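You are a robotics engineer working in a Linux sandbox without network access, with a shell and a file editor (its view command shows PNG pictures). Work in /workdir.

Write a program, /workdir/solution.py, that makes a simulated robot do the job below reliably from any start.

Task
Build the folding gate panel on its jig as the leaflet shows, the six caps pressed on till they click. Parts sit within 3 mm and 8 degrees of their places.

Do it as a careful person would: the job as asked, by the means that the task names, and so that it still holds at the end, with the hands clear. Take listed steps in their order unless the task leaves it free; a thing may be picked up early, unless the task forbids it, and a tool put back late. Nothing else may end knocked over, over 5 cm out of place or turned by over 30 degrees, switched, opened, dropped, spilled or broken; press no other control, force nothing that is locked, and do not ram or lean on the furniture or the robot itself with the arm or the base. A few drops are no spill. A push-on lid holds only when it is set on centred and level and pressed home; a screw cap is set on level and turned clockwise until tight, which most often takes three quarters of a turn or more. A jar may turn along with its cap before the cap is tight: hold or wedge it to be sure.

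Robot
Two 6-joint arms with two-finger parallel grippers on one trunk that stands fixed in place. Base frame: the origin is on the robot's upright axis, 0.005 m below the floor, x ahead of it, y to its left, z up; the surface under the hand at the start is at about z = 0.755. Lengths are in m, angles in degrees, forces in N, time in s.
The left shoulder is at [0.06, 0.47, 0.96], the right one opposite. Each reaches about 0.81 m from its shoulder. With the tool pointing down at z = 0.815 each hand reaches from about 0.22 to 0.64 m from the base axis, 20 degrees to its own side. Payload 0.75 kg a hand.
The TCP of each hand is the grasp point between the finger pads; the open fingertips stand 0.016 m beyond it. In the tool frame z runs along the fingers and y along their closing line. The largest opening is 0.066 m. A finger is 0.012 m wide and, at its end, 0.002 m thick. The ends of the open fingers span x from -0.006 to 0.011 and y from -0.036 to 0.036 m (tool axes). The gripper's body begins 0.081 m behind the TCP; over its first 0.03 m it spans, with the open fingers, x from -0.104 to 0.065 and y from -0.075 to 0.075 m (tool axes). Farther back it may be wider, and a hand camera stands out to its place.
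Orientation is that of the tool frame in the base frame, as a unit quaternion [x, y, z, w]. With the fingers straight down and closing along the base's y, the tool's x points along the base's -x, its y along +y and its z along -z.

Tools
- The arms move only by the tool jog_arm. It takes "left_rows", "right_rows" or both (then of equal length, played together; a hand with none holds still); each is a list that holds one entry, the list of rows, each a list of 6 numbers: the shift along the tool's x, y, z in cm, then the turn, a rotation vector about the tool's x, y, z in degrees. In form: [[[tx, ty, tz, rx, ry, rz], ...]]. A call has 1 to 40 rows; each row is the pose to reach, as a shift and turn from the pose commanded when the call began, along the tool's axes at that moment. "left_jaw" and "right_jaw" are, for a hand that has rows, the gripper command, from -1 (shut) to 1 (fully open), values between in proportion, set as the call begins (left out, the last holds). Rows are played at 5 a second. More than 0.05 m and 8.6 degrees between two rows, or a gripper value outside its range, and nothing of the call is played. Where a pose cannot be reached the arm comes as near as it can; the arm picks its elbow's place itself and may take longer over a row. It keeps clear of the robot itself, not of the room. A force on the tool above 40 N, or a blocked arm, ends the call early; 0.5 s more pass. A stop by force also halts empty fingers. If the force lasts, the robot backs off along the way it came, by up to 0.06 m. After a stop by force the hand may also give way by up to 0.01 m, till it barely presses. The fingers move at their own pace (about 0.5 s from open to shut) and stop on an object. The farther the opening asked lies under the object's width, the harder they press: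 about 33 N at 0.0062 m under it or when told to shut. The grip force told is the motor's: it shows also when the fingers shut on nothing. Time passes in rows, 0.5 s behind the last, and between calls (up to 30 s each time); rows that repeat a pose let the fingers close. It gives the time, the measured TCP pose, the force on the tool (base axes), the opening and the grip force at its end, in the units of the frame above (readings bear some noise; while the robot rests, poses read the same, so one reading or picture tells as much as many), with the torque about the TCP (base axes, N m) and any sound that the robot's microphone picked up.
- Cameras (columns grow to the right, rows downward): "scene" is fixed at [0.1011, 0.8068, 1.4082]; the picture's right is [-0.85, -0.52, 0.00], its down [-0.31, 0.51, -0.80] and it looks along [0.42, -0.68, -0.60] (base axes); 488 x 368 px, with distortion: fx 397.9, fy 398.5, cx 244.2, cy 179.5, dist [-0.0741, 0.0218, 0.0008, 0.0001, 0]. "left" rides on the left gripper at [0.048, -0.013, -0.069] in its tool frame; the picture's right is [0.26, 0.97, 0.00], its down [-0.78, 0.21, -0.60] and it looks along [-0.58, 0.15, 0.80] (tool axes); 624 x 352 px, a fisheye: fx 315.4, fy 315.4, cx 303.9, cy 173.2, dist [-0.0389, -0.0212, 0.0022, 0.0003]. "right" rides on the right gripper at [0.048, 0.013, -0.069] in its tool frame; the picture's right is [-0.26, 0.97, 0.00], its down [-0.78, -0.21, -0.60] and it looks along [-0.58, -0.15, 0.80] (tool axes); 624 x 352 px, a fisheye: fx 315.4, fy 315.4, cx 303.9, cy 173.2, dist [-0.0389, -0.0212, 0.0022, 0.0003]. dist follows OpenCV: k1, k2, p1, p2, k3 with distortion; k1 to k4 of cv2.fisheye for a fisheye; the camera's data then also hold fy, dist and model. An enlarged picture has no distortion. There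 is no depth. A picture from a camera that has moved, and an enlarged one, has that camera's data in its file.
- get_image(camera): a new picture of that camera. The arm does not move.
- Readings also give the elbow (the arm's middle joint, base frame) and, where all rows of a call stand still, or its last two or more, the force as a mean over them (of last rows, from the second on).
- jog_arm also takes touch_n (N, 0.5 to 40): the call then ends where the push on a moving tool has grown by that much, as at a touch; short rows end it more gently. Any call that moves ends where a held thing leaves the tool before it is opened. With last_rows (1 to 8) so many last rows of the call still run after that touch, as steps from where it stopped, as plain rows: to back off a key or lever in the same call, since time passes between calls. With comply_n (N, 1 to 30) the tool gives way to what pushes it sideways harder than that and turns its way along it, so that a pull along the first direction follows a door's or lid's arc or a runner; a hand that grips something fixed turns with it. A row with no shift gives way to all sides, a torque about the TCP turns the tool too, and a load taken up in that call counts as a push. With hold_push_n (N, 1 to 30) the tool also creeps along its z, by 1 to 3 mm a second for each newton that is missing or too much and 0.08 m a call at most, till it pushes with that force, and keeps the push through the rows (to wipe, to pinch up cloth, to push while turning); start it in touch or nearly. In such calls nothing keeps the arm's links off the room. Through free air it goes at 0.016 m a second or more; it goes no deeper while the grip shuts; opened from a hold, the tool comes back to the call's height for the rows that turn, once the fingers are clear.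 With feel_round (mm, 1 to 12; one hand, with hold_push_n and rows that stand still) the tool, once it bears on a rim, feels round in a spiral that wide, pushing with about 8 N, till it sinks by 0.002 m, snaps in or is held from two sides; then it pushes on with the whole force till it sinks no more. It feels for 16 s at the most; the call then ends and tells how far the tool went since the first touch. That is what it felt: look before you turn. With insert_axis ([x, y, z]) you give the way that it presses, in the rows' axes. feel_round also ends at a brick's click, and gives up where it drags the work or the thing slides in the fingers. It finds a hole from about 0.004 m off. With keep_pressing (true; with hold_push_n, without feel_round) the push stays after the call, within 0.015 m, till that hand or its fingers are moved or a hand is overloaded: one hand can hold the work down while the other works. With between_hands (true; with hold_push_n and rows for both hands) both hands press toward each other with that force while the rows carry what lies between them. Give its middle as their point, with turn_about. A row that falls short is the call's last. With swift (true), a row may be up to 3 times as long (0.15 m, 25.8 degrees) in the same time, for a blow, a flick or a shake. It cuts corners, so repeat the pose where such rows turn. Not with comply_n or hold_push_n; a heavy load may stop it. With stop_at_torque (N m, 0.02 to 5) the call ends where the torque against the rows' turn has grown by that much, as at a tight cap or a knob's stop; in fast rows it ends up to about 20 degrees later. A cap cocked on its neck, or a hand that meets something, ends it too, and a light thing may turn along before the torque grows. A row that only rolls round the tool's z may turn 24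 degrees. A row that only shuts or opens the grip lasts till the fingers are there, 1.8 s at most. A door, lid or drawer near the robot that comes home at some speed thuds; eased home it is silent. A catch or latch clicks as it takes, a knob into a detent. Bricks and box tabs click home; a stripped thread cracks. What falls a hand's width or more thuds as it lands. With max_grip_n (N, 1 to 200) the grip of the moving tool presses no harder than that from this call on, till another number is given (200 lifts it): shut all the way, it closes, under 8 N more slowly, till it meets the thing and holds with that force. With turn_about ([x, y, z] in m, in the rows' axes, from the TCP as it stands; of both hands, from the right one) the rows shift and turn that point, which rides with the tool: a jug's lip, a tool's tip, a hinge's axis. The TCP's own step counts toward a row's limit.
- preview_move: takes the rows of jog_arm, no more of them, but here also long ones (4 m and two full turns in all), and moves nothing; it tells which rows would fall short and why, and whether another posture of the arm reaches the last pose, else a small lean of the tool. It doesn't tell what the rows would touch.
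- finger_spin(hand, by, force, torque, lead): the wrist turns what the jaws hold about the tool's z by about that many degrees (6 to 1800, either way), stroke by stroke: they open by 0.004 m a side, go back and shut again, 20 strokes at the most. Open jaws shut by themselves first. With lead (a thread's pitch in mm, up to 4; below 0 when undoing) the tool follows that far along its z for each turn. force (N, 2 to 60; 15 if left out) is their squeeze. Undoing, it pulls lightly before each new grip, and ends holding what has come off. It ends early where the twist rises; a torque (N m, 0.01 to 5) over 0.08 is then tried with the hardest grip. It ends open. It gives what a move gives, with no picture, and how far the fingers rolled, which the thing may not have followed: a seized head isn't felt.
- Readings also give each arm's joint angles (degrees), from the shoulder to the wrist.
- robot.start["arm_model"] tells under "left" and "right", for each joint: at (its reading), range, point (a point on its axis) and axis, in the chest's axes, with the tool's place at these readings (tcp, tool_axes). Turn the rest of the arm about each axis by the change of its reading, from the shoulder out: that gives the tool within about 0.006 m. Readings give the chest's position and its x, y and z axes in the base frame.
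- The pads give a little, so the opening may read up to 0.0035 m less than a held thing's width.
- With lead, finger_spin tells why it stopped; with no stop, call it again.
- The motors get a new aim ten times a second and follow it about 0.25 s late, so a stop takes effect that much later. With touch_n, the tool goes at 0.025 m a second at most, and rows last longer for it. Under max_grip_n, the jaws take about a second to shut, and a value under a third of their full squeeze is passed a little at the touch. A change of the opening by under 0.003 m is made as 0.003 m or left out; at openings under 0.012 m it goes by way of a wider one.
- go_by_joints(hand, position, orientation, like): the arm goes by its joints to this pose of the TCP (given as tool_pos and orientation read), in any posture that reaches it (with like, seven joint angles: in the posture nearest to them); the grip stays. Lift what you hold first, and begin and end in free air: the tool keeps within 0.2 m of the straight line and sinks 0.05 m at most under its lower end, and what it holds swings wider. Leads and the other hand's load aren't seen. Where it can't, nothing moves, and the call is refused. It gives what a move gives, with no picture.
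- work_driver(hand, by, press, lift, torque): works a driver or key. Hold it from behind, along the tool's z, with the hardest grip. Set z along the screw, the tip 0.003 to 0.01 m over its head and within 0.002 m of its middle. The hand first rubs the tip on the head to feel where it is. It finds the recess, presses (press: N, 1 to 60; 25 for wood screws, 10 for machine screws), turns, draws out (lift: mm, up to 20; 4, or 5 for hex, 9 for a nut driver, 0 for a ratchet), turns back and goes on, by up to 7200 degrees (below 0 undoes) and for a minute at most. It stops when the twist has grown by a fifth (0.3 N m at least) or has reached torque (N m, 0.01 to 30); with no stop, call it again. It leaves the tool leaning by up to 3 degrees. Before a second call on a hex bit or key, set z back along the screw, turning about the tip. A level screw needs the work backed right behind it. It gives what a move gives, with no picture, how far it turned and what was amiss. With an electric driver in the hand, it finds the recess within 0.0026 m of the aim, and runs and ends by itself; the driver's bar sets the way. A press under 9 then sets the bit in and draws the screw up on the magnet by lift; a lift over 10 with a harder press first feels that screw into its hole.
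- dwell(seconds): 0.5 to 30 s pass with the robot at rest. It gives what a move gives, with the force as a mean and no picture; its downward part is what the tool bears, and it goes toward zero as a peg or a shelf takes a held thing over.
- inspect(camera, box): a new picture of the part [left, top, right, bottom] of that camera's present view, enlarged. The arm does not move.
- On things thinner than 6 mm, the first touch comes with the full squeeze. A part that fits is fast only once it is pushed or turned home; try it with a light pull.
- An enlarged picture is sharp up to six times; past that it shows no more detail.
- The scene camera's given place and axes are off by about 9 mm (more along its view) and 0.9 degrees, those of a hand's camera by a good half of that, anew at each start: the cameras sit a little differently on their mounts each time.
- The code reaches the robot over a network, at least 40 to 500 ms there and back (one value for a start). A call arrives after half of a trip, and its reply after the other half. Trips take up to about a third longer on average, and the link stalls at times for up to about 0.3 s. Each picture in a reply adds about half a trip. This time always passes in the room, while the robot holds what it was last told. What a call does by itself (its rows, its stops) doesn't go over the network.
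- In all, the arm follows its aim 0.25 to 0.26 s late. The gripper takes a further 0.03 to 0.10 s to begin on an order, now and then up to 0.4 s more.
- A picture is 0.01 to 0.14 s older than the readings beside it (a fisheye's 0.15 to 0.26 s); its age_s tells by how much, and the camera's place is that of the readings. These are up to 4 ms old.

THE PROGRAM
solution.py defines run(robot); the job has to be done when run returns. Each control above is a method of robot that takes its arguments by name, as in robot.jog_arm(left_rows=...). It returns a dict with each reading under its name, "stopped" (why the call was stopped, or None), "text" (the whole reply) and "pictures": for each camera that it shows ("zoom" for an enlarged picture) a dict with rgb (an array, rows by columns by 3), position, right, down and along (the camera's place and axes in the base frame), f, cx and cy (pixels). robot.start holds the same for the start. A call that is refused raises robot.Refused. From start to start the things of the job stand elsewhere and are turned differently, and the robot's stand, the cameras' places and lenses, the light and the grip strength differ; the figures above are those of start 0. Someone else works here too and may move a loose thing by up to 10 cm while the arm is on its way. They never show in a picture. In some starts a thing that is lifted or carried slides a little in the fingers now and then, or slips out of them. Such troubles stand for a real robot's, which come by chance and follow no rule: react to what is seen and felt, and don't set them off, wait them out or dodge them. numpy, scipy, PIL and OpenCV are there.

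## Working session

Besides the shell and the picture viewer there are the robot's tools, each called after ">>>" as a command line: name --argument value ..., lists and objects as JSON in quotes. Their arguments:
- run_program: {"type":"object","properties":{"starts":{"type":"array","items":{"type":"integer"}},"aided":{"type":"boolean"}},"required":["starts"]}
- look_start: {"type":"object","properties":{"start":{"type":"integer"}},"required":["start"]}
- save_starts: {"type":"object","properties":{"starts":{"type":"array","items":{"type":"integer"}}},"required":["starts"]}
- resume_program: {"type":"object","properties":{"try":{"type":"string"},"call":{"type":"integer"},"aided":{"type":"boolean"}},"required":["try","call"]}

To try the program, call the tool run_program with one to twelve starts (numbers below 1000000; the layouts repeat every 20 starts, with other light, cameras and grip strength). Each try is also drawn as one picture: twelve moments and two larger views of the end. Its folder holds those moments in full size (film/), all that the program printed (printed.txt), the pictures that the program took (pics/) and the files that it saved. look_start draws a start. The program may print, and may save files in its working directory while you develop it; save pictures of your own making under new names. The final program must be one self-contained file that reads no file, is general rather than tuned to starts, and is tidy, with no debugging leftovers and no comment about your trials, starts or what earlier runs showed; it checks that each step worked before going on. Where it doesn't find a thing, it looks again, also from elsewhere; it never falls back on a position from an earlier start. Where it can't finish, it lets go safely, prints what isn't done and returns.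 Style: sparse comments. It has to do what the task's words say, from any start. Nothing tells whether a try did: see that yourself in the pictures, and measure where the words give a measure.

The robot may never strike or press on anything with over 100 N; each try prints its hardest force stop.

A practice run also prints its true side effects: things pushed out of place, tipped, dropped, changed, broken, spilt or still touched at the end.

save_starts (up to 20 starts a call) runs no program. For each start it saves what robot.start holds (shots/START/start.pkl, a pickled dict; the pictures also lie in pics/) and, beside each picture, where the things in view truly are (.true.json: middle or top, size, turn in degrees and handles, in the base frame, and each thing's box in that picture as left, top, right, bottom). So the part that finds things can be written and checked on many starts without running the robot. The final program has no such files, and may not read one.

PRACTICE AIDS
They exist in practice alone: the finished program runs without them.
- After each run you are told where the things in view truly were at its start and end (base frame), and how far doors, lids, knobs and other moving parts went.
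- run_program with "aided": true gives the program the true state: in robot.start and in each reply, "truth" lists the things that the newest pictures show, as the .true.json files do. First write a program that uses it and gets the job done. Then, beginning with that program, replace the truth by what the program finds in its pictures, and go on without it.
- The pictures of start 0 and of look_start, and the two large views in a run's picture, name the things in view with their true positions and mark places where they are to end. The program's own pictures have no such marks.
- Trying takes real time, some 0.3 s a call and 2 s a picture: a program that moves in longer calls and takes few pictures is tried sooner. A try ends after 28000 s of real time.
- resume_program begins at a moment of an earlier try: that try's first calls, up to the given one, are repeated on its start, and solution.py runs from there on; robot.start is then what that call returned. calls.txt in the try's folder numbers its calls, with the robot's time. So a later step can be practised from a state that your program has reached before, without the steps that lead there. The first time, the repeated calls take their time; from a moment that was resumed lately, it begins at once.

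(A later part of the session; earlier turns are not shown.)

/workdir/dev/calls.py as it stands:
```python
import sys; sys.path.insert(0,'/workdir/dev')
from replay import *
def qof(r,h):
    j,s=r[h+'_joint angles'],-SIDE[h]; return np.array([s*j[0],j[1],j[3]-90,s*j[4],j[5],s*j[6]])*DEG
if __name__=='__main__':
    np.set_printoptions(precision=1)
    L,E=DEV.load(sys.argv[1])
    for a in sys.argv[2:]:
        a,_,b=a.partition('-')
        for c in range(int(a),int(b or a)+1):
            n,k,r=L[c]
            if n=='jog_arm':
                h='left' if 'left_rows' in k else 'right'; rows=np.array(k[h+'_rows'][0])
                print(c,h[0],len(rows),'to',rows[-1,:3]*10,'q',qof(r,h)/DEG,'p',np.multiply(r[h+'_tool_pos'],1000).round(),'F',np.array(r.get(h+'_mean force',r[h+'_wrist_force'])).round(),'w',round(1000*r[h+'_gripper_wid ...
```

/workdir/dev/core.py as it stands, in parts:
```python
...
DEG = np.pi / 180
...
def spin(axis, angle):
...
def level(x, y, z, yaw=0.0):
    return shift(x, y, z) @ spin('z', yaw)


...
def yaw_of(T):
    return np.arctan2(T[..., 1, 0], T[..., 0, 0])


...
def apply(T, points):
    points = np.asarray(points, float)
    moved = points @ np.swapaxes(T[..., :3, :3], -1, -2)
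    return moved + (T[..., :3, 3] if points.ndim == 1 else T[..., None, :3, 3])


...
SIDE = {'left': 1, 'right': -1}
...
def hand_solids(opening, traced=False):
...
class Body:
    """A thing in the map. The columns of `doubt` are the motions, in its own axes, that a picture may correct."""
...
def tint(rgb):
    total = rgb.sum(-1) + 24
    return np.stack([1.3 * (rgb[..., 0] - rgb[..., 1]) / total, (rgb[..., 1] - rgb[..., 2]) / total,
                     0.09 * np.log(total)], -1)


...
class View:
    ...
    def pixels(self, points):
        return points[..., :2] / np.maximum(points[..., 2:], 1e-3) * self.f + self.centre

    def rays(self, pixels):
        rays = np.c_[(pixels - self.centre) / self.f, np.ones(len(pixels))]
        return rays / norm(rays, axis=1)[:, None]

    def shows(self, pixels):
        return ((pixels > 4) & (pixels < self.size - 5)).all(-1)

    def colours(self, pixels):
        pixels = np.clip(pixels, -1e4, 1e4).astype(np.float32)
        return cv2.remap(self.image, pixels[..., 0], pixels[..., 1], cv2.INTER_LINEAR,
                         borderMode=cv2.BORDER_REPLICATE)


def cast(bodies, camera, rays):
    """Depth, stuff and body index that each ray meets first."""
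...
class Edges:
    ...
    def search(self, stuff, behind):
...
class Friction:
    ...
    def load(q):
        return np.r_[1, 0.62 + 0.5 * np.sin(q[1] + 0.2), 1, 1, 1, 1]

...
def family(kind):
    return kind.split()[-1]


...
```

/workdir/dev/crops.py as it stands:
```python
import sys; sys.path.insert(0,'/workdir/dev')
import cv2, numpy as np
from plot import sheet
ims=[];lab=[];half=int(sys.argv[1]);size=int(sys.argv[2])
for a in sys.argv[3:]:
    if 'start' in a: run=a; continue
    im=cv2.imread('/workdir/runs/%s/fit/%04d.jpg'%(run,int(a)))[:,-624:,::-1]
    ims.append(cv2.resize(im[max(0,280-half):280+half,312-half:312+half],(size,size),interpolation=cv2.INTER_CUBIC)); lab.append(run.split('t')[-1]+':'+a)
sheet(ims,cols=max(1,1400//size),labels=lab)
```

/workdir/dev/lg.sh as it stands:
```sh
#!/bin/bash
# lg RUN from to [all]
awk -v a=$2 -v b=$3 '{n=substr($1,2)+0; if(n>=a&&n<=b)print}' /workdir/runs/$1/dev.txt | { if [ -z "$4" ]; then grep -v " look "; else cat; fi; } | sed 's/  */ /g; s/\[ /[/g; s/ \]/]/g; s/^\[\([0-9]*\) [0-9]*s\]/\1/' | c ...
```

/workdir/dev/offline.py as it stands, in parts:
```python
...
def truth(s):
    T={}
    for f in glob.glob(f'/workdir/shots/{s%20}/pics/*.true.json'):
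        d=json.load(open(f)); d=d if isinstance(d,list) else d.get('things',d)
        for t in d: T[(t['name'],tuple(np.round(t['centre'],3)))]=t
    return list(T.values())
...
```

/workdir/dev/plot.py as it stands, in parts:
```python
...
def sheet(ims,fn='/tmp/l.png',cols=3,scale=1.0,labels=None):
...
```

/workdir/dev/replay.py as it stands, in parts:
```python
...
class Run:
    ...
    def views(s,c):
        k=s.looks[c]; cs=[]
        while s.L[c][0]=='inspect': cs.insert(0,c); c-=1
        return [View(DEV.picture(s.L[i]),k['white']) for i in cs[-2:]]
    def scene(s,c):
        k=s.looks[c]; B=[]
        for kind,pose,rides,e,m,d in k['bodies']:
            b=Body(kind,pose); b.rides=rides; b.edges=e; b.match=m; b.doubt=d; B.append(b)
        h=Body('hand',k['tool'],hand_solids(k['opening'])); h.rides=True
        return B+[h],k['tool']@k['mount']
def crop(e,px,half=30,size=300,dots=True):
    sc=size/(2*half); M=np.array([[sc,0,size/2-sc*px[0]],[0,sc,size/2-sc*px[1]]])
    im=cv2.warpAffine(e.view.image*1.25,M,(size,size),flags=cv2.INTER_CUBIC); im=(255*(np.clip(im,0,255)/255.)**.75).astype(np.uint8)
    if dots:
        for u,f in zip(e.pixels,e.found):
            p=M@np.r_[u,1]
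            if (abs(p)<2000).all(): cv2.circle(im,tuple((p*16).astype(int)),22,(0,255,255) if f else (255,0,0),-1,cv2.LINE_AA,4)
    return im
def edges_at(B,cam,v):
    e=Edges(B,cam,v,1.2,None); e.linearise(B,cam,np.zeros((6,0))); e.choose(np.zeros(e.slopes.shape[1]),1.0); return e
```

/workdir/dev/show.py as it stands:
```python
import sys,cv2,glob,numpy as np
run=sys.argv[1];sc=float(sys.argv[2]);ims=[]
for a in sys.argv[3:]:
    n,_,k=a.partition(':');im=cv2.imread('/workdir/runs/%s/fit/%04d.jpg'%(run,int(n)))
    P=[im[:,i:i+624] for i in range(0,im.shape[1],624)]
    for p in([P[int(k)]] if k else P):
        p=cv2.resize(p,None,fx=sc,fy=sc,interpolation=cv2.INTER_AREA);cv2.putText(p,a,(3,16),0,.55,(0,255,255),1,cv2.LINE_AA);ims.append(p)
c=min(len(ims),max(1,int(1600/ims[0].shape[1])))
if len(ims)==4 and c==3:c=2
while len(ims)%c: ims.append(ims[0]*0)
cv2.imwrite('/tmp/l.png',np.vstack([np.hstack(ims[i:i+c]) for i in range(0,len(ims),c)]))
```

View /tmp/l.png

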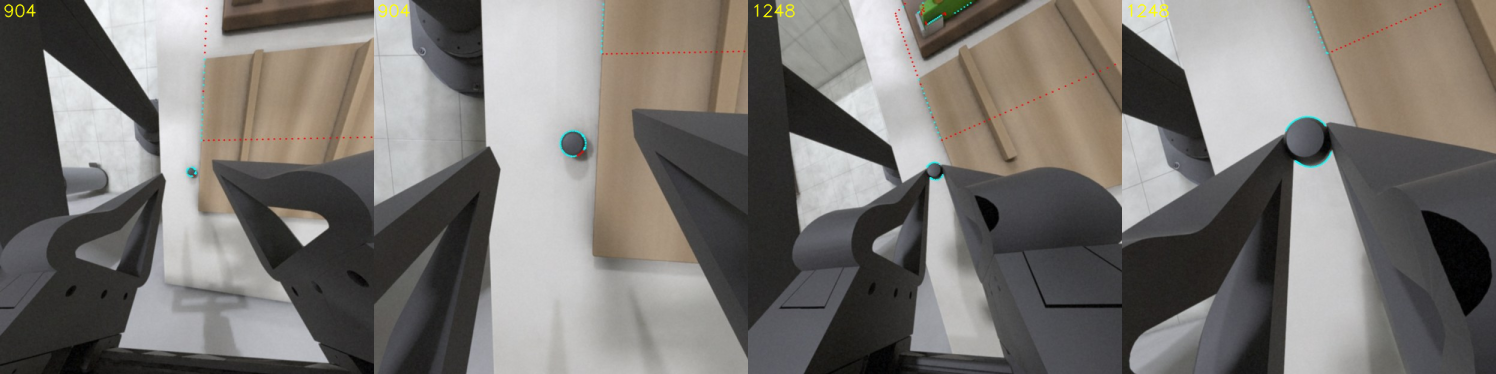

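```bash
cd /workdir && for s in 4 12 17; do echo == $s; grep -B4 "TROUBLE the cap is not to be" runs/019_start$s/dev.txt | sed 's/  */ /g; s/cam.*//; s/slip.*//; s/^\[\([0-9]*\) [0-9]*s\]/\1/' | grep -v "^--" | awk '{printf "%s | ",$0} /TROUBLE/{print ""}' | sed 's/TROUBLE.*//'; done; dev/lg.sh 019_start12 677 701
```

```text
== 4
673 load match 0.95/122 w 14  | 673 look r reach 24 match 70/198  | 673 look r reach 24 match 70/198  | 673 load match 0.96/123 w 14  | 673 
== 12
691 load match 1.00/128 w 14  | 691 look r reach 24 match 91/240  | 691 look r reach 24 match 88/243  | 691 load match 1.00/129 w 14  | 691 
695 look r reach 4 match 683/829  | 695 load match 0.46/127 w 14  | 695 look r reach 18 match 681/829  | 695 load match 0.21/112 w 14  | 695 
699 look r reach 4 match 685/808  | 699 load match 0.39/98 w 14  | 699 look r reach 18 match 685/808  | 699 load match 0.40/101 w 14  | 699 
== 17
705 load match 0.99/77 w 14  | 705 look r reach 24 match 69/171  | 705 look r reach 24 match 61/171  | 705 load match 0.97/75 w 14  | 705 
906 look r reach 3 match 700/770  | 906 load match 0.41/66 w 14  | 906 look r reach 12 match 695/769  | 906 load match 0.38/68 w 14  | 906 
910 look r reach 4 match 899/1040  | 910 load match 0.47/79 w 14  | 910 look r reach 18 match 900/1040  | 910 load match 0.42/74 w 14  | 910 
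913 look r reach 4 match 900/1036  | 913 load match 0.43/81 w 14  | 913 look r reach 18 match 902/1036  | 913 load match 0.45/83 w 14  | 913 
677 SOUND heard snap
677 PRESS [-1.67 -0.49 -1.79] [0.19, -0.4, 21.08]
679 PLAN cap right tilt 27 off 0 cost 0.0 
687 TAKE miss [0. 0.55 -0.63] push -0.55
691 load match 1.00/128 w 14 slip [-0. 0. 0. 0. 0. 0.]
691 load match 1.00/129 w 14 slip [-0. 0. 0. 0. 0. 0.]
691 TROUBLE the cap is not to be made out in the fingers
695 load match 0.46/127 w 14 slip [-0.06 0.02 -0.11 -0.08 -0.01 0.]
695 load match 0.21/112 w 14 slip [-2.91 -2.69 2.91 1.96 0.04 0.]
695 TROUBLE the cap is not to be made out in the fingers
699 load match 0.39/98 w 14 slip [1.07 0.87 -0.43 -0.19 0.01 0.]
699 load match 0.40/101 w 14 slip [1.39 1.87 4.61 1.9 -0.17 0.]
699 TROUBLE the cap is not to be made out in the fingers
700 TROUBLE the cap cannot be set down as it is held
700 TROUBLE the cap cannot be set down as it is held
700 TROUBLE the cap cannot be set down as it is held
700 TROUBLE the cap cannot be set down as it is held
700 TROUBLE the cap cannot be set down as it is held
700 TROUBLE the cap cannot be set down as it is held
700 TROUBLE the cap cannot be set down as it is held
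```

```bash
cd /workdir && python dev/crops.py 300 280 019_start12 691 019_start17 705 019_start4 673 && cp /tmp/l.png /tmp/a.png && python dev/crops.py 80 280 019_start12 695 699 019_start17 906 910 913 && python -c "
import cv2,numpy as np
a,b=cv2.imread('/tmp/a.png'),cv2.imread('/tmp/l.png'); w=max(a.shape[1],b.shape[1]); cv2.imwrite('/tmp/l.png',np.vstack([np.pad(x,((0,0),(0,w-x.shape[1]),(0,0))) for x in(a,b)]))"
```

```text
(no output)
```

View /tmp/l.png

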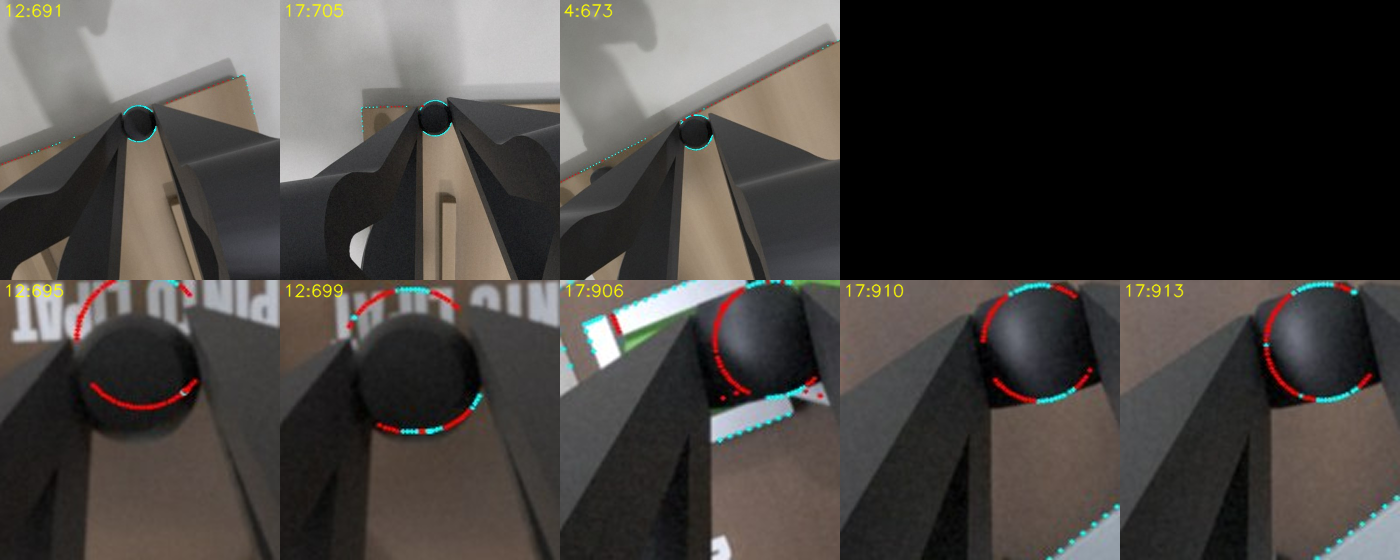

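```bash
cd /workdir && dev/lg.sh 019_start17 884 940 | head -32; python dev/crops.py 110 230 019_start17 $(dev/lg.sh 019_start17 884 906 all | grep " look " | cut -d' ' -f1 | uniq | xargs)
```

```text
885 PLAN cap right tilt 27 off 0 cost 0.2 
895 TAKE miss [0.02 0.29 0.21] push -0.08
899 load match 0.39/71 w 14 slip [-1.38 0.3 -0.76 -0.02 -0.01 -0.]
899 load match 0.53/74 w 14 slip [-1.68 0. -6.05 -0.41 -0.04 -0.]
903 load match 0.51/71 w 14 slip [-0.02 0.42 -0.3 0. -0. -0.]
903 load match 0.46/72 w 14 slip [-0.15 1.12 0.46 -0.04 -0.01 -0.]
903 guides [125.16 -0.03]
906 load match 0.41/66 w 14 slip [0.01 0.76 -0.28 0.01 -0. -0.]
906 load match 0.38/68 w 14 slip [0.13 1.4 -2.21 -0.09 -0.01 -0.]
906 TROUBLE the cap is not to be made out in the fingers
910 load match 0.47/79 w 14 slip [0.09 -0.24 -0.52 -0.03 -0. -0.]
910 load match 0.42/74 w 14 slip [0.07 -1.42 -0.79 -0.13 -0.01 -0.]
910 TROUBLE the cap is not to be made out in the fingers
913 load match 0.43/81 w 14 slip [0.03 -0.01 0.14 0. -0. -0.]
913 load match 0.45/83 w 14 slip [0.04 0.37 0.68 0. -0.02 -0.]
913 TROUBLE the cap is not to be made out in the fingers
916 load match 0.43/81 w 14 slip [-0.03 0.32 -0.13 0. -0. 0.]
916 load match 0.49/76 w 14 slip [-0.03 -0.85 -0.23 -0.04 -0.01 -0.]
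916 guides
919 load match 0.53/76 w 14 slip [-0.08 0.01 0.1 -0. 0. -0.]
919 load match 0.47/74 w 14 slip [-0.03 0.22 0.65 -0.02 -0. 0.]
920 SETTLED [-0.03 0.37 0.65] play 0.00
921 DOWN -0.5 [-0.21 -0.03 -0.54] push 0.29
926 PUT 0.73/79 [-0.69 0.6 0.]
926 PLAN cap left tilt 27 off 0 cost 3.1 
940 TAKE miss [0.62 -0.3 1.08] push -0.8
```

View /tmp/l.png

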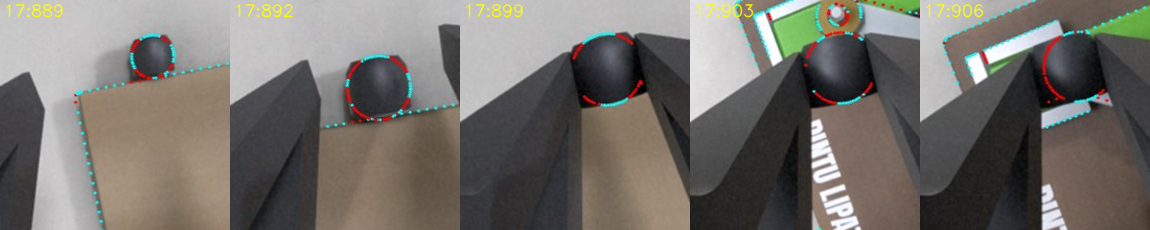

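```bash
cd /workdir && python - <<'E'
import sys; sys.path.insert(0,'dev')
from offline import *
print([t for t in truth(17) if 'cap' in t['name']][-2:])
for n in range(20):
    T=truth(n); j=[t for t in T if 'jig' in t['name']][0]; z0=j['centre'][2]-j['size'][2]/2
    C=[t for t in T if 'cap' in t['name']]
    print(n,len(C),[(round(1000*(t['centre'][2]-z0),1),)+tuple(k+str(v) for k,v in t.items() if k not in('name','centre','size','yaw','box','handles')) for t in C if abs(1000*(t['centre'][2]-z0)-17.5)>.8])
E
```

```text
[{'name': 'press cap', 'centre': [0.459, -0.437, 0.765], 'size': [0.016, 0.015, 0.014], 'yaw': -162.0, 'tilt': 0, 'foot_top_z': [0.758, 0.772], 'box': [-12, 96, -1, 113]}, {'name': 'press cap', 'centre': [0.256, -0.404, 0.755], 'size': [0.016, 0.015, 0.014], 'yaw': 86.0, 'tilt': 89, 'foot_top_z': [0.744, 0.766]}]
0 4 []
1 4 [(7.5, 'tilt0', 'foot_top_z[0.748, 0.762]'), (7.5, 'tilt0', 'foot_top_z[0.748, 0.762]'), (18.5, 'tilt0', 'foot_top_z[0.759, 0.773]'), (18.5, 'tilt0', 'foot_top_z[0.759, 0.773]')]
2 5 [(18.5, 'tilt0', 'foot_top_z[0.764, 0.778]'), (18.5, 'tilt0', 'foot_top_z[0.764, 0.778]'), (18.5, 'tilt0', 'foot_top_z[0.764, 0.778]'), (18.5, 'tilt0', 'foot_top_z[0.764, 0.778]'), (18.5, 'tilt0', 'foot_top_z[0.764, 0.778]')]
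3 4 [(6.5, 'tilt0', 'foot_top_z[0.742, 0.756]')]
4 4 [(18.5, 'tilt0', 'foot_top_z[0.754, 0.767]'), (18.5, 'tilt0', 'foot_top_z[0.754, 0.767]'), (18.5, 'tilt0', 'foot_top_z[0.754, 0.767]'), (18.5, 'tilt0', 'foot_top_z[0.754, 0.767]')]
5 4 [(18.5, 'tilt0', 'foot_top_z[0.769, 0.782]'), (18.5, 'tilt0', 'foot_top_z[0.769, 0.782]'), (7.5, 'tilt0', 'foot_top_z[0.758, 0.771]'), (18.5, 'tilt0', 'foot_top_z[0.769, 0.782]')]
6 4 []
7 4 [(6.5, 'tilt0', 'foot_top_z[0.742, 0.756]')]
8 4 [(18.5, 'tilt0', 'foot_top_z[0.763, 0.777]'), (18.5, 'tilt0', 'foot_top_z[0.763, 0.777]'), (8.5, 'tilt89', 'foot_top_z[0.749, 0.77]'), (18.5, 'tilt0', 'foot_top_z[0.763, 0.777]')]
9 4 [(18.5, 'tilt0', 'foot_top_z[0.757, 0.77]'), (7.5, 'tilt0', 'foot_top_z[0.746, 0.759]'), (18.5, 'tilt0', 'foot_top_z[0.757, 0.77]'), (18.5, 'tilt0', 'foot_top_z[0.757, 0.77]')]
10 4 [(6.5, 'tilt0', 'foot_top_z[0.742, 0.756]')]
11 4 []
12 4 [(18.5, 'tilt0', 'foot_top_z[0.769, 0.782]'), (18.5, 'tilt0', 'foot_top_z[0.769, 0.782]'), (18.5, 'tilt0', 'foot_top_z[0.769, 0.782]'), (18.5, 'tilt0', 'foot_top_z[0.769, 0.782]')]
13 4 [(18.5, 'tilt0', 'foot_top_z[0.754, 0.767]'), (18.5, 'tilt0', 'foot_top_z[0.754, 0.767]'), (18.5, 'tilt0', 'foot_top_z[0.754, 0.767]'), (18.5, 'tilt0', 'foot_top_z[0.754, 0.767]')]
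14 4 []
15 4 [(6.5, 'tilt0', 'foot_top_z[0.742, 0.756]')]
16 4 [(18.5, 'tilt0', 'foot_top_z[0.763, 0.777]'), (18.5, 'tilt0', 'foot_top_z[0.763, 0.777]'), (18.5, 'tilt0', 'foot_top_z[0.763, 0.777]'), (18.5, 'tilt0', 'foot_top_z[0.763, 0.777]')]
17 4 [(7.5, 'tilt89', 'foot_top_z[0.744, 0.766]')]
18 6 [(18.5, 'tilt0', 'foot_top_z[0.767, 0.781]'), (18.5, 'tilt0', 'foot_top_z[0.767, 0.781]'), (18.5, 'tilt0', 'foot_top_z[0.767, 0.781]'), (18.5, 'tilt0', 'foot_top_z[0.767, 0.781]'), (18.5, 'tilt0', 'foot_top_z[0.767, 0.781]'), (18.5, 'tilt0', 'foot_top_z[0.767, 0.781]')]
19 4 [(18.5, 'tilt0', 'foot_top_z[0.755, 0.769]'), (7.5, 'tilt0', 'foot_top_z[0.744, 0.758]'), (18.5, 'tilt0', 'foot_top_z[0.755, 0.769]'), (18.5, 'tilt0', 'foot_top_z[0.755, 0.769]')]
```

```bash
cd /workdir
python - <<'E'
import sys; sys.path.insert(0,'dev')
from calls import *
np.set_printoptions(precision=0)
for s in (0,1,2,3,4,5,6,8,10,12,17):
    L,E=DEV.load('019_start%d'%s)
    for c,(n,k,r) in enumerate(L):
        if r and (r.get('stopped') and 'left the tool' in r['stopped'] or r.get('heard') and 'snap' not in r['heard']):
            h='left' if 'left_rows' in k else 'right'; rows=np.array(k[h+'_rows'][0]) if n=='jog_arm' else np.zeros((1,6))
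            g=max(i for i in range(c) if L[i][0]=='jog_arm' and L[i][1].get(h+'_jaw',-1)>-1)+1
            print(s,c,n,(r['stopped'] or '')[:18],'of',len(rows),r.get('heard'),'gripped at',g,'dt %.1f'%(r['time_s']-L[g][2]['time_s']),'p',np.multiply(r[h+'_tool_pos'],1000),'moved',1000*(np.array(r[h+'_tool_pos'])-L[g][2][h+'_tool_pos']),'w',r[h+'_gripper_width'])
    seen=set()
    for c,(n,k,r) in enumerate(L):
        for t in (r or {}).get('truth') or []:
            if t.get('tilt',0)>15 and 'leaf' not in t['name'] and t['centre'][2]<.80:
                key=(t['name'],round(t['tilt']/20))
                if key not in seen: seen.add(key); print('    tilted',s,c,t['name'],t['centre'],t['tilt'])
E
```

```text
0 328 jog_arm stopped in row 7 ( of 8 None gripped at 327 dt 2.6 p [ 552. -197.  823.] moved [ 1.  0. 38.] w 0.0
3 471 jog_arm stopped in row 6 ( of 8 None gripped at 470 dt 2.2 p [ 545. -252.  808.] moved [-0.  0. 38.] w 0.0
3 490 jog_arm stopped in row 8 ( of 8 None gripped at 489 dt 2.4 p [ 542. -251.  810.] moved [-2.  1. 39.] w 0.0
    tilted 4 525 brass spacer [0.329, -0.3, 0.745] 180
8 41 jog_arm stopped in row 8 ( of 8 None gripped at 40 dt 2.8 p [352. 369. 825.] moved [ 4. -1. 42.] w 0.0
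8 762 jog_arm stopped in row 7 ( of 8 None gripped at 761 dt 2.2 p [396. -81. 843.] moved [ 0.  1. 42.] w 0.0
    tilted 8 0 press cap [0.275, -0.401, 0.76] 89
10 68 jog_arm stopped in row 4 ( of 5 None gripped at 64 dt 5.4 p [380. -61. 838.] moved [-2. -1. 60.] w 0.0
    tilted 17 0 press cap [0.256, -0.404, 0.755] 89
    tilted 17 941 press cap [0.356, -0.085, 0.769] 91
```

```bash
cd /workdir && for s in 2 4 1 5; do n=$(grep "TROUBLE.*does not lie" runs/019_start$s/dev.txt | head -1 | sed 's/^\[\([0-9]*\).*/\1/'); echo == $s; dev/lg.sh 019_start$s $((n-45)) $n | grep "PLAN" | tail -1;  dev/lg.sh 019_start$s $((n-24)) $n | tail -12; done
```

```text
== 2
538 PLAN spacer left tilt 35 off 0 cost 5.7 rest [31.25 -105. 14.5 -0.]
552 load match 0.92/83 w 15 slip [-0.41 -0.16 1.19 0.33 0.03 0.]
555 load match 0.96/82 w 15 slip [-0.01 -0.01 1.08 -0.22 -0.01 0.]
555 guides
558 load match 0.75/80 w 15 slip [0.17 0.01 -0.18 0.03 0. 0.]
568 SETTLED [5.35 1.88 3.32] play 0.00
573 PUT 0.20/82 [0. 0. 0.]
573 TROUBLE the spacer does not lie as it should
== 4
493 PLAN spacer right tilt -50 off 0 cost 8.2 
512 load match 1.00/38 w 15 slip [-0.05 0.39 0.27 0. 0. 0.]
516 load match 0.42/38 w 15 slip [-0.18 -0.34 -0.77 -0.07 0.01 0.]
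516 load match 0.75/36 w 15 slip [-0.92 -2.22 -2.6 -2.16 0.23 0.]
516 guides [124.79 -0.46]
519 load match 0.74/38 w 15 slip [-0.04 0.05 -0. -0.06 0. -0.]
520 SETTLED [0.13 0.01 -1.36] play 0.11
521 DOWN 11.5 [-0.76 0.28 -0.46] push -1.75
522 DOWN 8.0 [0.01 0.33 2.05] push 4.12
524 load match 0.76/38 w 15 slip [-0.07 0.19 0.06 -0.06 0.01 -0.]
524 SEEN [0.07 0.4 -2.74]
529 PUT 0.02/65 [-0.18 -0.02 0.]
529 TROUBLE the spacer does not lie as it should
== 1
95 PLAN post right tilt 27 off 0 cost 0.0 
79 load match 0.73/212 w 15 slip [-0.49 0.79 -1.07 0.52 -0.32 0.05]
83 load match 0.81/212 w 15 slip [0.04 0.03 -0.16 0.06 -0.23 -0.04]
83 guides
86 load match 0.81/205 w 15 slip [0.03 0.06 0.05 -0.11 -0.1 0.05]
86 SETTLED [0.26 -0.29 0.38 0.26 -0.3 0.92] play 0.09
87 DOWN 5.0 [-0.06 -1.17 1.54 0.87 -0.59 1.25] push -0.5
88 DOWN 1.5 [-0.24 -1.31 0.48 0.94 -0.57 0.8] push 2.08
90 load match 0.84/188 w 15 slip [0.18 0.1 -0.11 0.1 -0.03 0.15]
90 SEEN [0.14 -0.62 -4.78 0.71 -0.26 -3.97]
95 PUT 0.97/189 [0.39 0.62 0.16 1.18 0.57 -4.34]
95 TROUBLE the post does not lie as it should
95 PLAN post right tilt 27 off 0 cost 0.0 
== 5
129 PLAN post left tilt 27 off 0 cost 0.0 
115 load match 0.93/282 w 15 slip [0.1 1.83 -0.08 -0.81 -0.23 -0.08]
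115 guides
118 load match 0.86/277 w 15 slip [-0.03 -0.16 0.33 -0.19 0. -0.03]
119 SETTLED [-0.05 0.58 -0.67 0.18 0.49 -1.43] play 0.05
120 DOWN 5.0 [-0.1 0.67 0.31 0.06 0.61 -0.52] push -0.09
121 DOWN 1.5 [-0.04 0.39 0. -0.18 0.44 -0.63] push 1.28
123 load match 0.81/254 w 15 slip [0.02 -0.11 -0.04 -0.58 0.01 0.18]
123 SEEN [-0.06 0.59 -3.76 0.31 0.46 -6.57]
124 DOWN -0.5 [0.08 0.36 1.99 0.25 0.31 -0.43] push 2.0
129 PUT 0.98/261 [-0.69 -1.85 7.88 -0.12 -2.08 -1.94]
129 TROUBLE the post does not lie as it should
129 PLAN post left tilt 27 off 0 cost 0.0 
```

```bash
cd /workdir && python dev/calls.py 019_start2 556-569 | sed 's/  */ /g'; python - <<'E'
import sys; sys.path.insert(0,'dev')
from calls import *
for s,cs in((1,(86,90,95)),(5,(118,123,129))):
    L,E=DEV.load('019_start%d'%s)
    for c in cs:
        T=L[c][2].get('truth') or []
        print(s,c,[(t['centre'],t['yaw'],t['tilt']) for t in T if 'post' in t['name'] and norm(np.subtract(t['centre'][:2],[x for x in L[0][2]['truth'] if 'jig' in x['name']][0]['centre'][:2]))<.2])
E
python dev/show.py 019_start5 0.55 123 129:1; cp /tmp/l.png /tmp/a.png; python dev/show.py 019_start4 0.55 516:1 524:1 529:1; python -c "
import cv2,numpy as np
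a,b=cv2.imread('/tmp/a.png'),cv2.imread('/tmp/l.png'); cv2.imwrite('/tmp/l.png',np.vstack([a,b]))"
```

```text
556 l 9 to [-30.9 -5.6 55.9] q [-53.2 48.8 -15.9 38.5 35.1 112. ] p [480. 28. 785.] F [-7. 9. 4.] w 15 []
559 l 5 to [-11.1 -0.6 5.7] q [-53.2 49. -14.9 41.1 33.5 109.3] p [480. 28. 782.] F [ 1. -4. 7.] w 15 ['nudge']
560 l 4 to [-6. 4.1 -0.9] q [-53.4 49. -14.8 42. 33.5 108. ] p [480. 28. 782.] F [ 3. -4. 7.] w 15 ['nudge']
561 l 3 to [ 2. 4.5 -2.2] q [-53.4 49.1 -15.2 41.5 34.2 108.2] p [480. 28. 782.] F [-4. 9. 7.] w 15 ['nudge']
562 l 5 to [ 6.4 -0.7 -3.3] q [-53.9 49.1 -15.7 39.8 35.1 110.1] p [475. 25. 782.] F [-5. 9. 4.] w 15 ['glide']
563 l 4 to [ 1.8 -11. 3.8] q [-53.7 48.9 -15.1 39.9 33.7 110.4] p [475. 24. 782.] F [ 3. -8. 5.] w 15 ['nudge']
564 l 3 to [-1. -3.6 2.1] q [-53.7 48.7 -14.5 40.4 32.9 110.4] p [475. 25. 782.] F [ 4. -10. 5.] w 15 ['nudge']
565 l 3 to [-0.9 -3.6 2.1] q [-53.6 48.5 -14. 41. 32.3 110.1] p [475. 25. 782.] F [ 3. -9. 6.] w 15 ['nudge']
566 l 5 to [ 8.4 9.6 -7.1] q [-53.1 48.9 -15.7 39.5 34.8 110.1] p [481. 30. 784.] F [-7. 10. 3.] w 15 ['glide']
567 l 5 to [-14.7 1.7 4. ] q [-53.3 49.1 -15.1 41.9 34.2 107.3] p [481. 30. 782.] F [ 3. -3. 9.] w 15 ['nudge']
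568 l 4 to [-5.9 3. 0.3] q [-53.4 49.1 -14.8 43. 34. 106.2] p [481. 30. 782.] F [ 5. -4. 10.] w 15 ['nudge']
569 l 4 to [0. 0. 0.] q [-53.5 49.1 -14.8 43.2 33.9 105.8] p [481. 29. 782.] F [ 2. -3. -0.] w 28 []
1 86 [([0.346, -0.718, 0.777], -146.0, 0), ([0.554, -0.581, 0.79], -147.0, 3)]
1 90 [([0.346, -0.718, 0.777], -146.0, 0), ([0.554, -0.581, 0.782], -147.0, 4)]
1 95 [([0.346, -0.718, 0.777], -146.0, 0), ([0.555, -0.579, 0.777], -146.0, 0)]
5 118 [([0.319, 0.044, 0.802], -20.0, 1), ([0.553, -0.043, 0.787], -20.0, 0)]
5 123 [([0.32, 0.045, 0.792], -20.0, 1), ([0.553, -0.043, 0.787], -20.0, 0)]
5 129 [([0.32, 0.044, 0.791], -20.0, 2), ([0.553, -0.043, 0.787], -20.0, 0)]
```

View /tmp/l.png

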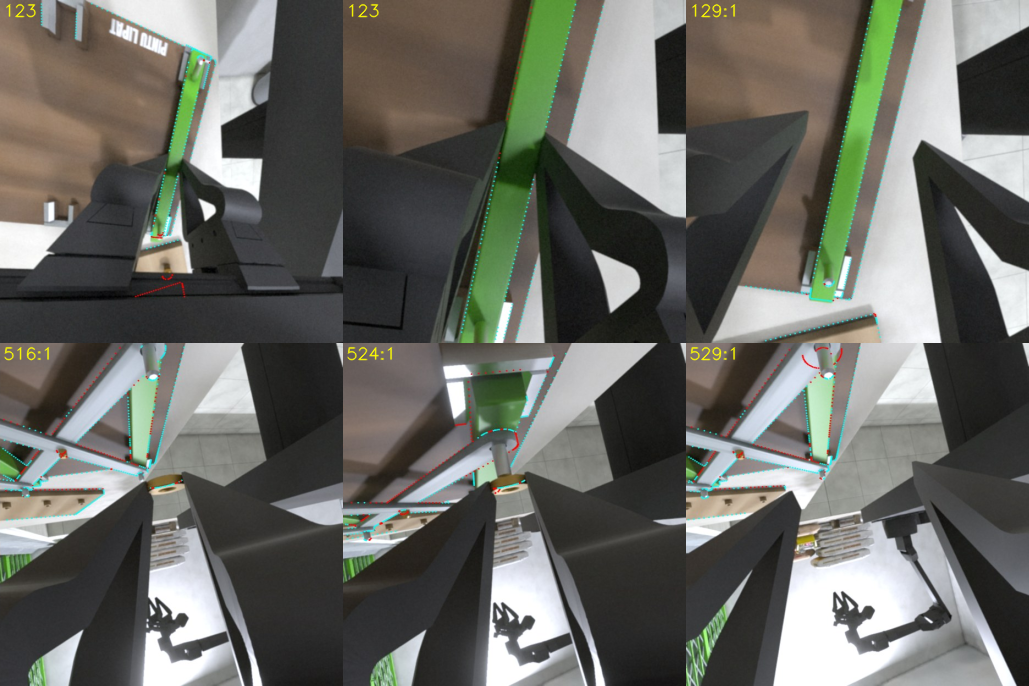

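```bash
cd /workdir
cat > dev/rivets.py <<'E'
import sys; sys.path.insert(0,'/workdir/dev')
from replay import *
import pickle
def to_true(R):
    j=[t for t in R.L[0][2]['truth'] if 'jig' in t['name']][0]; J=level(*np.multiply(j['centre'][:2],1000),1000*j['foot_top_z'][0],j['yaw']*DEG)
    P=R.looks[min(R.looks)]['bodies'][0][1]
    return min([J@spin('z',a)@inv(P) for a in(0,np.pi)],key=lambda T:abs(yaw_of(T)))
if __name__=='__main__':
  D=[]
  for s in (0,1,2,3,4,5,6,8,10,12,15,17):
    R=Run('019_start%d'%s); M=to_true(R); cs=sorted(R.looks); prev=None
    for i,c in enumerate(cs):
        k=R.looks[c]; T=[t for t in R.L[c][2].get('truth') or [] if t['name'].endswith('slat')]
        bodies=k['bodies'] if c>45 else R.looks[[x for x in cs if x>45][0]]['bodies']
        for j,(kind,pose,rides,e,m,d) in enumerate(bodies):
            if kind.endswith('slat') and T and (c<=45 and k['hand']=='right' or c>45 and not rides and d.size and d.max()>1.9 and m>.5):
                p=apply(M,pose[:3,3]); t=min(T,key=lambda t:norm(np.multiply(t['centre'],1000)-p))
                if norm(np.multiply(t['centre'],1000)[:2]-p[:2])<15:
                    cam=k['tool']@k['mount']; v=R.views(c)[-1]; px=v.pixels(apply(inv(cam),pose[:3,3]+[0,0,4]))
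                    if v.shows(px) and cast([Body('h',k['tool'],hand_solids(k['opening']))],cam,v.rays(px[None]))[2][0]<0: D.append((s,c,t['name'],kind,pose,cam,v,px))
  pickle.dump(D,open('/tmp/riv.pkl','wb')); print(len(D),sum(d[2]!=d[3] for d in D))
E
python dev/rivets.py && python - <<'E'
import sys; sys.path.insert(0,'dev')
from replay import *
import pickle
D=pickle.load(open('/tmp/riv.pkl','rb')); rng=np.random.default_rng(0); ims=[];lab=[]
class E:pass
for name in('riveted slat','plain slat'):
    for far in(1,0,0):
        X=[d for d in D if d[2]==name and (d[1]<=45)==far]
        for i in rng.choice(len(X),14,replace=False):
            s,c,_,kind,pose,cam,v,px=X[i]; e=E(); e.view=v; z=apply(inv(cam),pose[:3,3])[2]; ims.append(crop(e,px,11*v.f/z,90,False)); lab.append('%d:%d'%(s,c))
sheet(ims,cols=14,labels=lab)
E
```

```text
331 112
```

View /tmp/l.png

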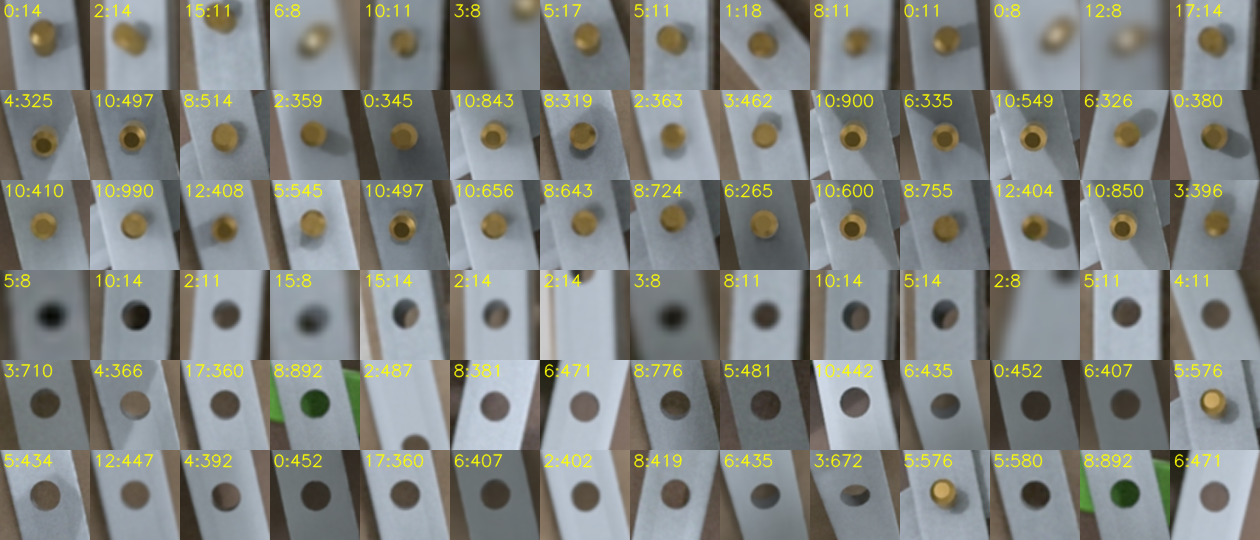

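```bash
cd /workdir && python - <<'E'
import sys; sys.path.insert(0,'dev')
from replay import *
import pickle
D=pickle.load(open('/tmp/riv.pkl','rb')); out={}
for s,c,name,kind,pose,cam,v,px in D:
    if c==8: continue
    patch=np.dstack([*np.mgrid[-4:4.1:.5,-12:12.1:.5],np.full((17,49),8)])
    t=tint(v.colours(v.pixels(apply(inv(cam)@pose,patch))))
    y=np.sort((t[...,1]*(t[...,0]>0)).ravel())[-24]
    out.setdefault((name,c<=45),[]).append((round(float(y),3),s,c))
for k,v in out.items(): v.sort(); print(k,len(v),v[:5],v[len(v)//2],v[-5:])
E
python - <<'E'
import sys; sys.path.insert(0,'/workdir/dev')
from calls import *
for run in ['019_start%d'%s for s in (0,1,2,3,4,5,6,8,10,12,15,17)]+['018_start7','018_start19']:
    L,E=DEV.load(run); T0=L[0][2]['truth']
    import re
    for line in open('/workdir/runs/%s/dev.txt'%run):
        if 'not where' in line and 'cap' not in line:
            c=int(line[1:].split()[0]); name=re.search('the (.*) is not',line)[1]
            if c<600: print(run,c,name,'\n  was',[(t['centre'],t['yaw']) for t in T0 if name in t['name']],'\n  now',[(t['centre'],t['yaw'],t['tilt']) for t in L[c-1][2]['truth'] if name in t['name']])
E
```

```text
('riveted slat', True) 52 [(0.146, 8, 11), (0.147, 8, 11), (0.148, 17, 11), (0.15, 10, 11), (0.15, 17, 11)] (0.175, 3, 11) [(0.183, 5, 11), (0.184, 4, 11), (0.184, 15, 11), (0.186, 1, 18), (0.188, 15, 11)]
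('plain slat', True) 50 [(0.024, 10, 17), (0.026, 12, 14), (0.026, 15, 14), (0.027, 0, 14), (0.03, 2, 14)] (0.045, 1, 15) [(0.068, 1, 18), (0.068, 6, 11), (0.069, 8, 24), (0.07, 0, 17), (0.073, 10, 14)]
('riveted slat', False) 144 [(0.164, 3, 367), (0.166, 6, 332), (0.166, 8, 589), (0.166, 10, 597), (0.166, 10, 656)] (0.185, 6, 394) [(0.213, 3, 485), (0.213, 8, 639), (0.213, 8, 686), (0.214, 5, 542), (0.22, 12, 443)]
('plain slat', False) 57 [(-0.0, 8, 892), (0.017, 10, 442), (0.017, 10, 447), (0.018, 10, 450), (0.019, 8, 381)] (0.063, 17, 360) [(0.092, 8, 773), (0.181, 5, 576), (0.187, 2, 538), (0.19, 4, 459), (0.193, 12, 518)]
019_start3 451 riveted slat 
  was [([0.538, -0.243, 0.768], -84.0), ([0.546, -0.324, 0.768], -84.0)] 
  now [([0.538, -0.243, 0.768], -84.0, 0), ([0.539, -0.054, 0.775], 59.0, 0)]
019_start6 400 plain slat 
  was [([0.542, -0.135, 0.779], -83.0), ([0.552, -0.216, 0.779], -83.0)] 
  now [([0.542, -0.135, 0.779], -83.0, 0), ([0.552, -0.216, 0.779], -83.0, 0)]
018_start7 140 post 
  was [([0.336, 0.347, 0.769], -73.0), ([0.322, 0.393, 0.769], -73.0), ([0.308, 0.438, 0.769], -73.0)] 
  now [([0.336, 0.347, 0.769], -73.0, 0), ([0.344, 0.414, 0.769], -73.0, 0), ([0.446, -0.07, 0.772], -79.0, 0)]
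```

```bash
cd /workdir && cat > dev/errs.py <<'E'
import sys; sys.path.insert(0,'/workdir/dev')
from rivets import *
MID={'post':15.5,'riveted slat':5,'plain slat':2,'spacer':2,'cap':7}
def errors(R):
    M=to_true(R); out=[]
    for c in sorted(R.looks):
        k=R.looks[c]
        for kind,pose,rides,e,m,d in k['bodies']:
            T=[t for t in R.L[c][2].get('truth') or [] if t['name'].endswith(family(kind))]
            if rides and T:
                P=M@pose; t=min(T,key=lambda t:norm(np.multiply(t['centre'],1000)-P[:3,3])); name=t['name'] if 'slat' in kind else kind
                err=[0,0,MID[name]]-apply(inv(P),np.multiply(t['centre'],1000))
                if norm(err)<40: out.append((c,kind,norm(pose[:2,3]-k['bodies'][0][1][:2,3])<170,err,m))
    return out
if __name__=='__main__':
    np.set_printoptions(precision=1); S={}
    for run in sys.argv[1:]:
        big=[]
        for c,kind,near,err,m in errors(Run(run)):
            if near: S.setdefault(family(kind),[]).append(err)
            if norm(err[:2])>(2.6 if near else 7): big.append('%d%s%s(%.0f,%.0f)%.2f'%(c,kind[:2],'' if near else '*',*err[:2],m))
        print(run[4:],' '.join(big[:14]))
    for k,v in S.items(): v=np.array(v); print(k,len(v),'median',np.median(v,0),'sd',1.48*np.median(abs(v-np.median(v,0)),0))
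E
python dev/errs.py $(ls runs | grep ^019); dev/lg.sh 019_start10 60 175 | grep -v "load\|DOWN\|SETT" | head -24
```

```text
start0 
start1 
start10 610pl(1,-3)0.85 669pl(1,-3)0.86 730pl(0,-3)0.83 860pl(1,-3)0.83 909pl(0,-3)0.84 913pl(1,-3)0.84 960pl(1,-3)0.84 963pl(1,-3)0.87
start12 205po(-1,3)0.95
start15 
start17 46po(2,2)0.89 114po(1,3)0.91 117po(1,3)0.90 122po(-1,3)0.78 906ca(-1,3)0.38 963ca(3,1)0.65 969ca(1,-3)0.83 973ca(3,3)0.71 979ca(2,2)0.69 993ca(2,2)0.73
start2 40po(-1,-3)0.93
start3 
start4 73po(0,3)0.92 516sp(-2,-4)0.75 519sp(-2,-4)0.74 524sp(-2,-4)0.76 864ca(1,2)0.82
start5 49po(0,3)0.91 52po(1,3)0.78 181po(2,-5)0.92 184po(0,-5)0.82 190po(-0,-5)0.80 194po(1,-5)0.80 202po(1,-4)0.78 206po(0,-5)0.80 220po(0,-5)0.80 224po(-0,-5)0.80 229po(1,-5)0.77 233po(1,-5)0.80 246po(-0,-5)0.79 250po(0,-5)0.81
start6 
start8 531pl(1,-3)0.84
post 244 median [ 0.1  0.  -0.2] sd [0.5 1.6 0.7]
spacer 138 median [0.  0.  1.4] sd [0.8 0.7 0.9]
slat 277 median [ 0.1 -0.4 -0.3] sd [0.6 1.2 0.5]
cap 118 median [0.2 0.1 0.9] sd [0.6 0.8 0.9]
63 TAKE miss [0.27 0.7 -0.05] push -2.09
68 STOPPED stopped in row 4 (right hand): the held thing left the tool; the commanded pose is now the measured one
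69 TROUBLE the post slipped out
76 PLAN post right tilt 27 off 0 cost 0.0 
86 TAKE miss [-0.04 0.32 -0.57] push 0.15
95 guides
104 SEEN [1.95 -0.54 -4.72 1.94 -0.25 -5.69]
109 PUT 0.95/256 [0.23 -0.65 -2.46 -0.59 -0.69 1.38]
109 DONE post ((-1, 0),)
109 PLAN post left tilt 27 off 0 cost 0.0 
120 TAKE miss [0.31 0.25 -0.65] push -3.74
128 guides
139 SEEN [1.91 -0.34 -5.1 1.9 0.32 -5.06]
145 PUT 0.96/263 [0.29 0.42 -0.14 -0.4 0.42 -0.52]
145 DONE post ((1, 0),)
145 PLAN post left tilt 27 off 12 cost 0.2 
158 TAKE miss [1.21 -1.03 1.86] push 0.34
166 guides
174 SEEN [-0.06 -1.51 -1.67 -0.08 -0.72 -1.51]
```

```bash
cd /workdir && dev/lg.sh 019_start5 165 195 | grep "load\|TAKE\|PLAN"; cat > dev/ends.py <<'E'
import sys; sys.path.insert(0,'/workdir/dev')
from replay import *
ims=[];lab=[]
for a in sys.argv[1:]:
    if 'start' in a: R=Run(a); s=a[9:]; continue
    c=int(a); B,cam=R.scene(c); V=R.views(c); b=[b for b in B if b.rides][0]; ends=sorted([apply(inv(cam)@b.pose,[0,y,10]) for y in(-98,98)],key=lambda p:p[1])
    for p in ends:
        v=V[1] if V[1].shows(V[1].pixels(p*[1.2,1.2,1])) else V[0]
        ims.append(crop(edges_at(B,cam,v),v.pixels(p),30*v.f/p[2],220)); lab.append('%s:%d'%(s,c))
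sheet(ims,cols=6,labels=lab)
E
python dev/ends.py 019_start5 177 181 184 019_start4 73 019_start17 114 122
```

```text
173 TAKE miss [0.57 -0.12 0.24] push 0.11
177 load match 0.87/269 w 15 slip [0.89 -4.41 -3.38 0.26 -0.73 0.15]
181 load match 0.92/267 w 15 slip [0.08 0.49 0.27 -0.17 -0.22 0.01]
184 load match 0.82/265 w 15 slip [-0.1 0.06 0.39 0.19 -0.02 0.1]
190 load match 0.80/241 w 15 slip [0.05 0.44 -0.1 0.85 -0.03 0.09]
194 load match 0.80/264 w 15 slip [0.01 -0.04 -0.02 0.28 -0.02 0.05]
```

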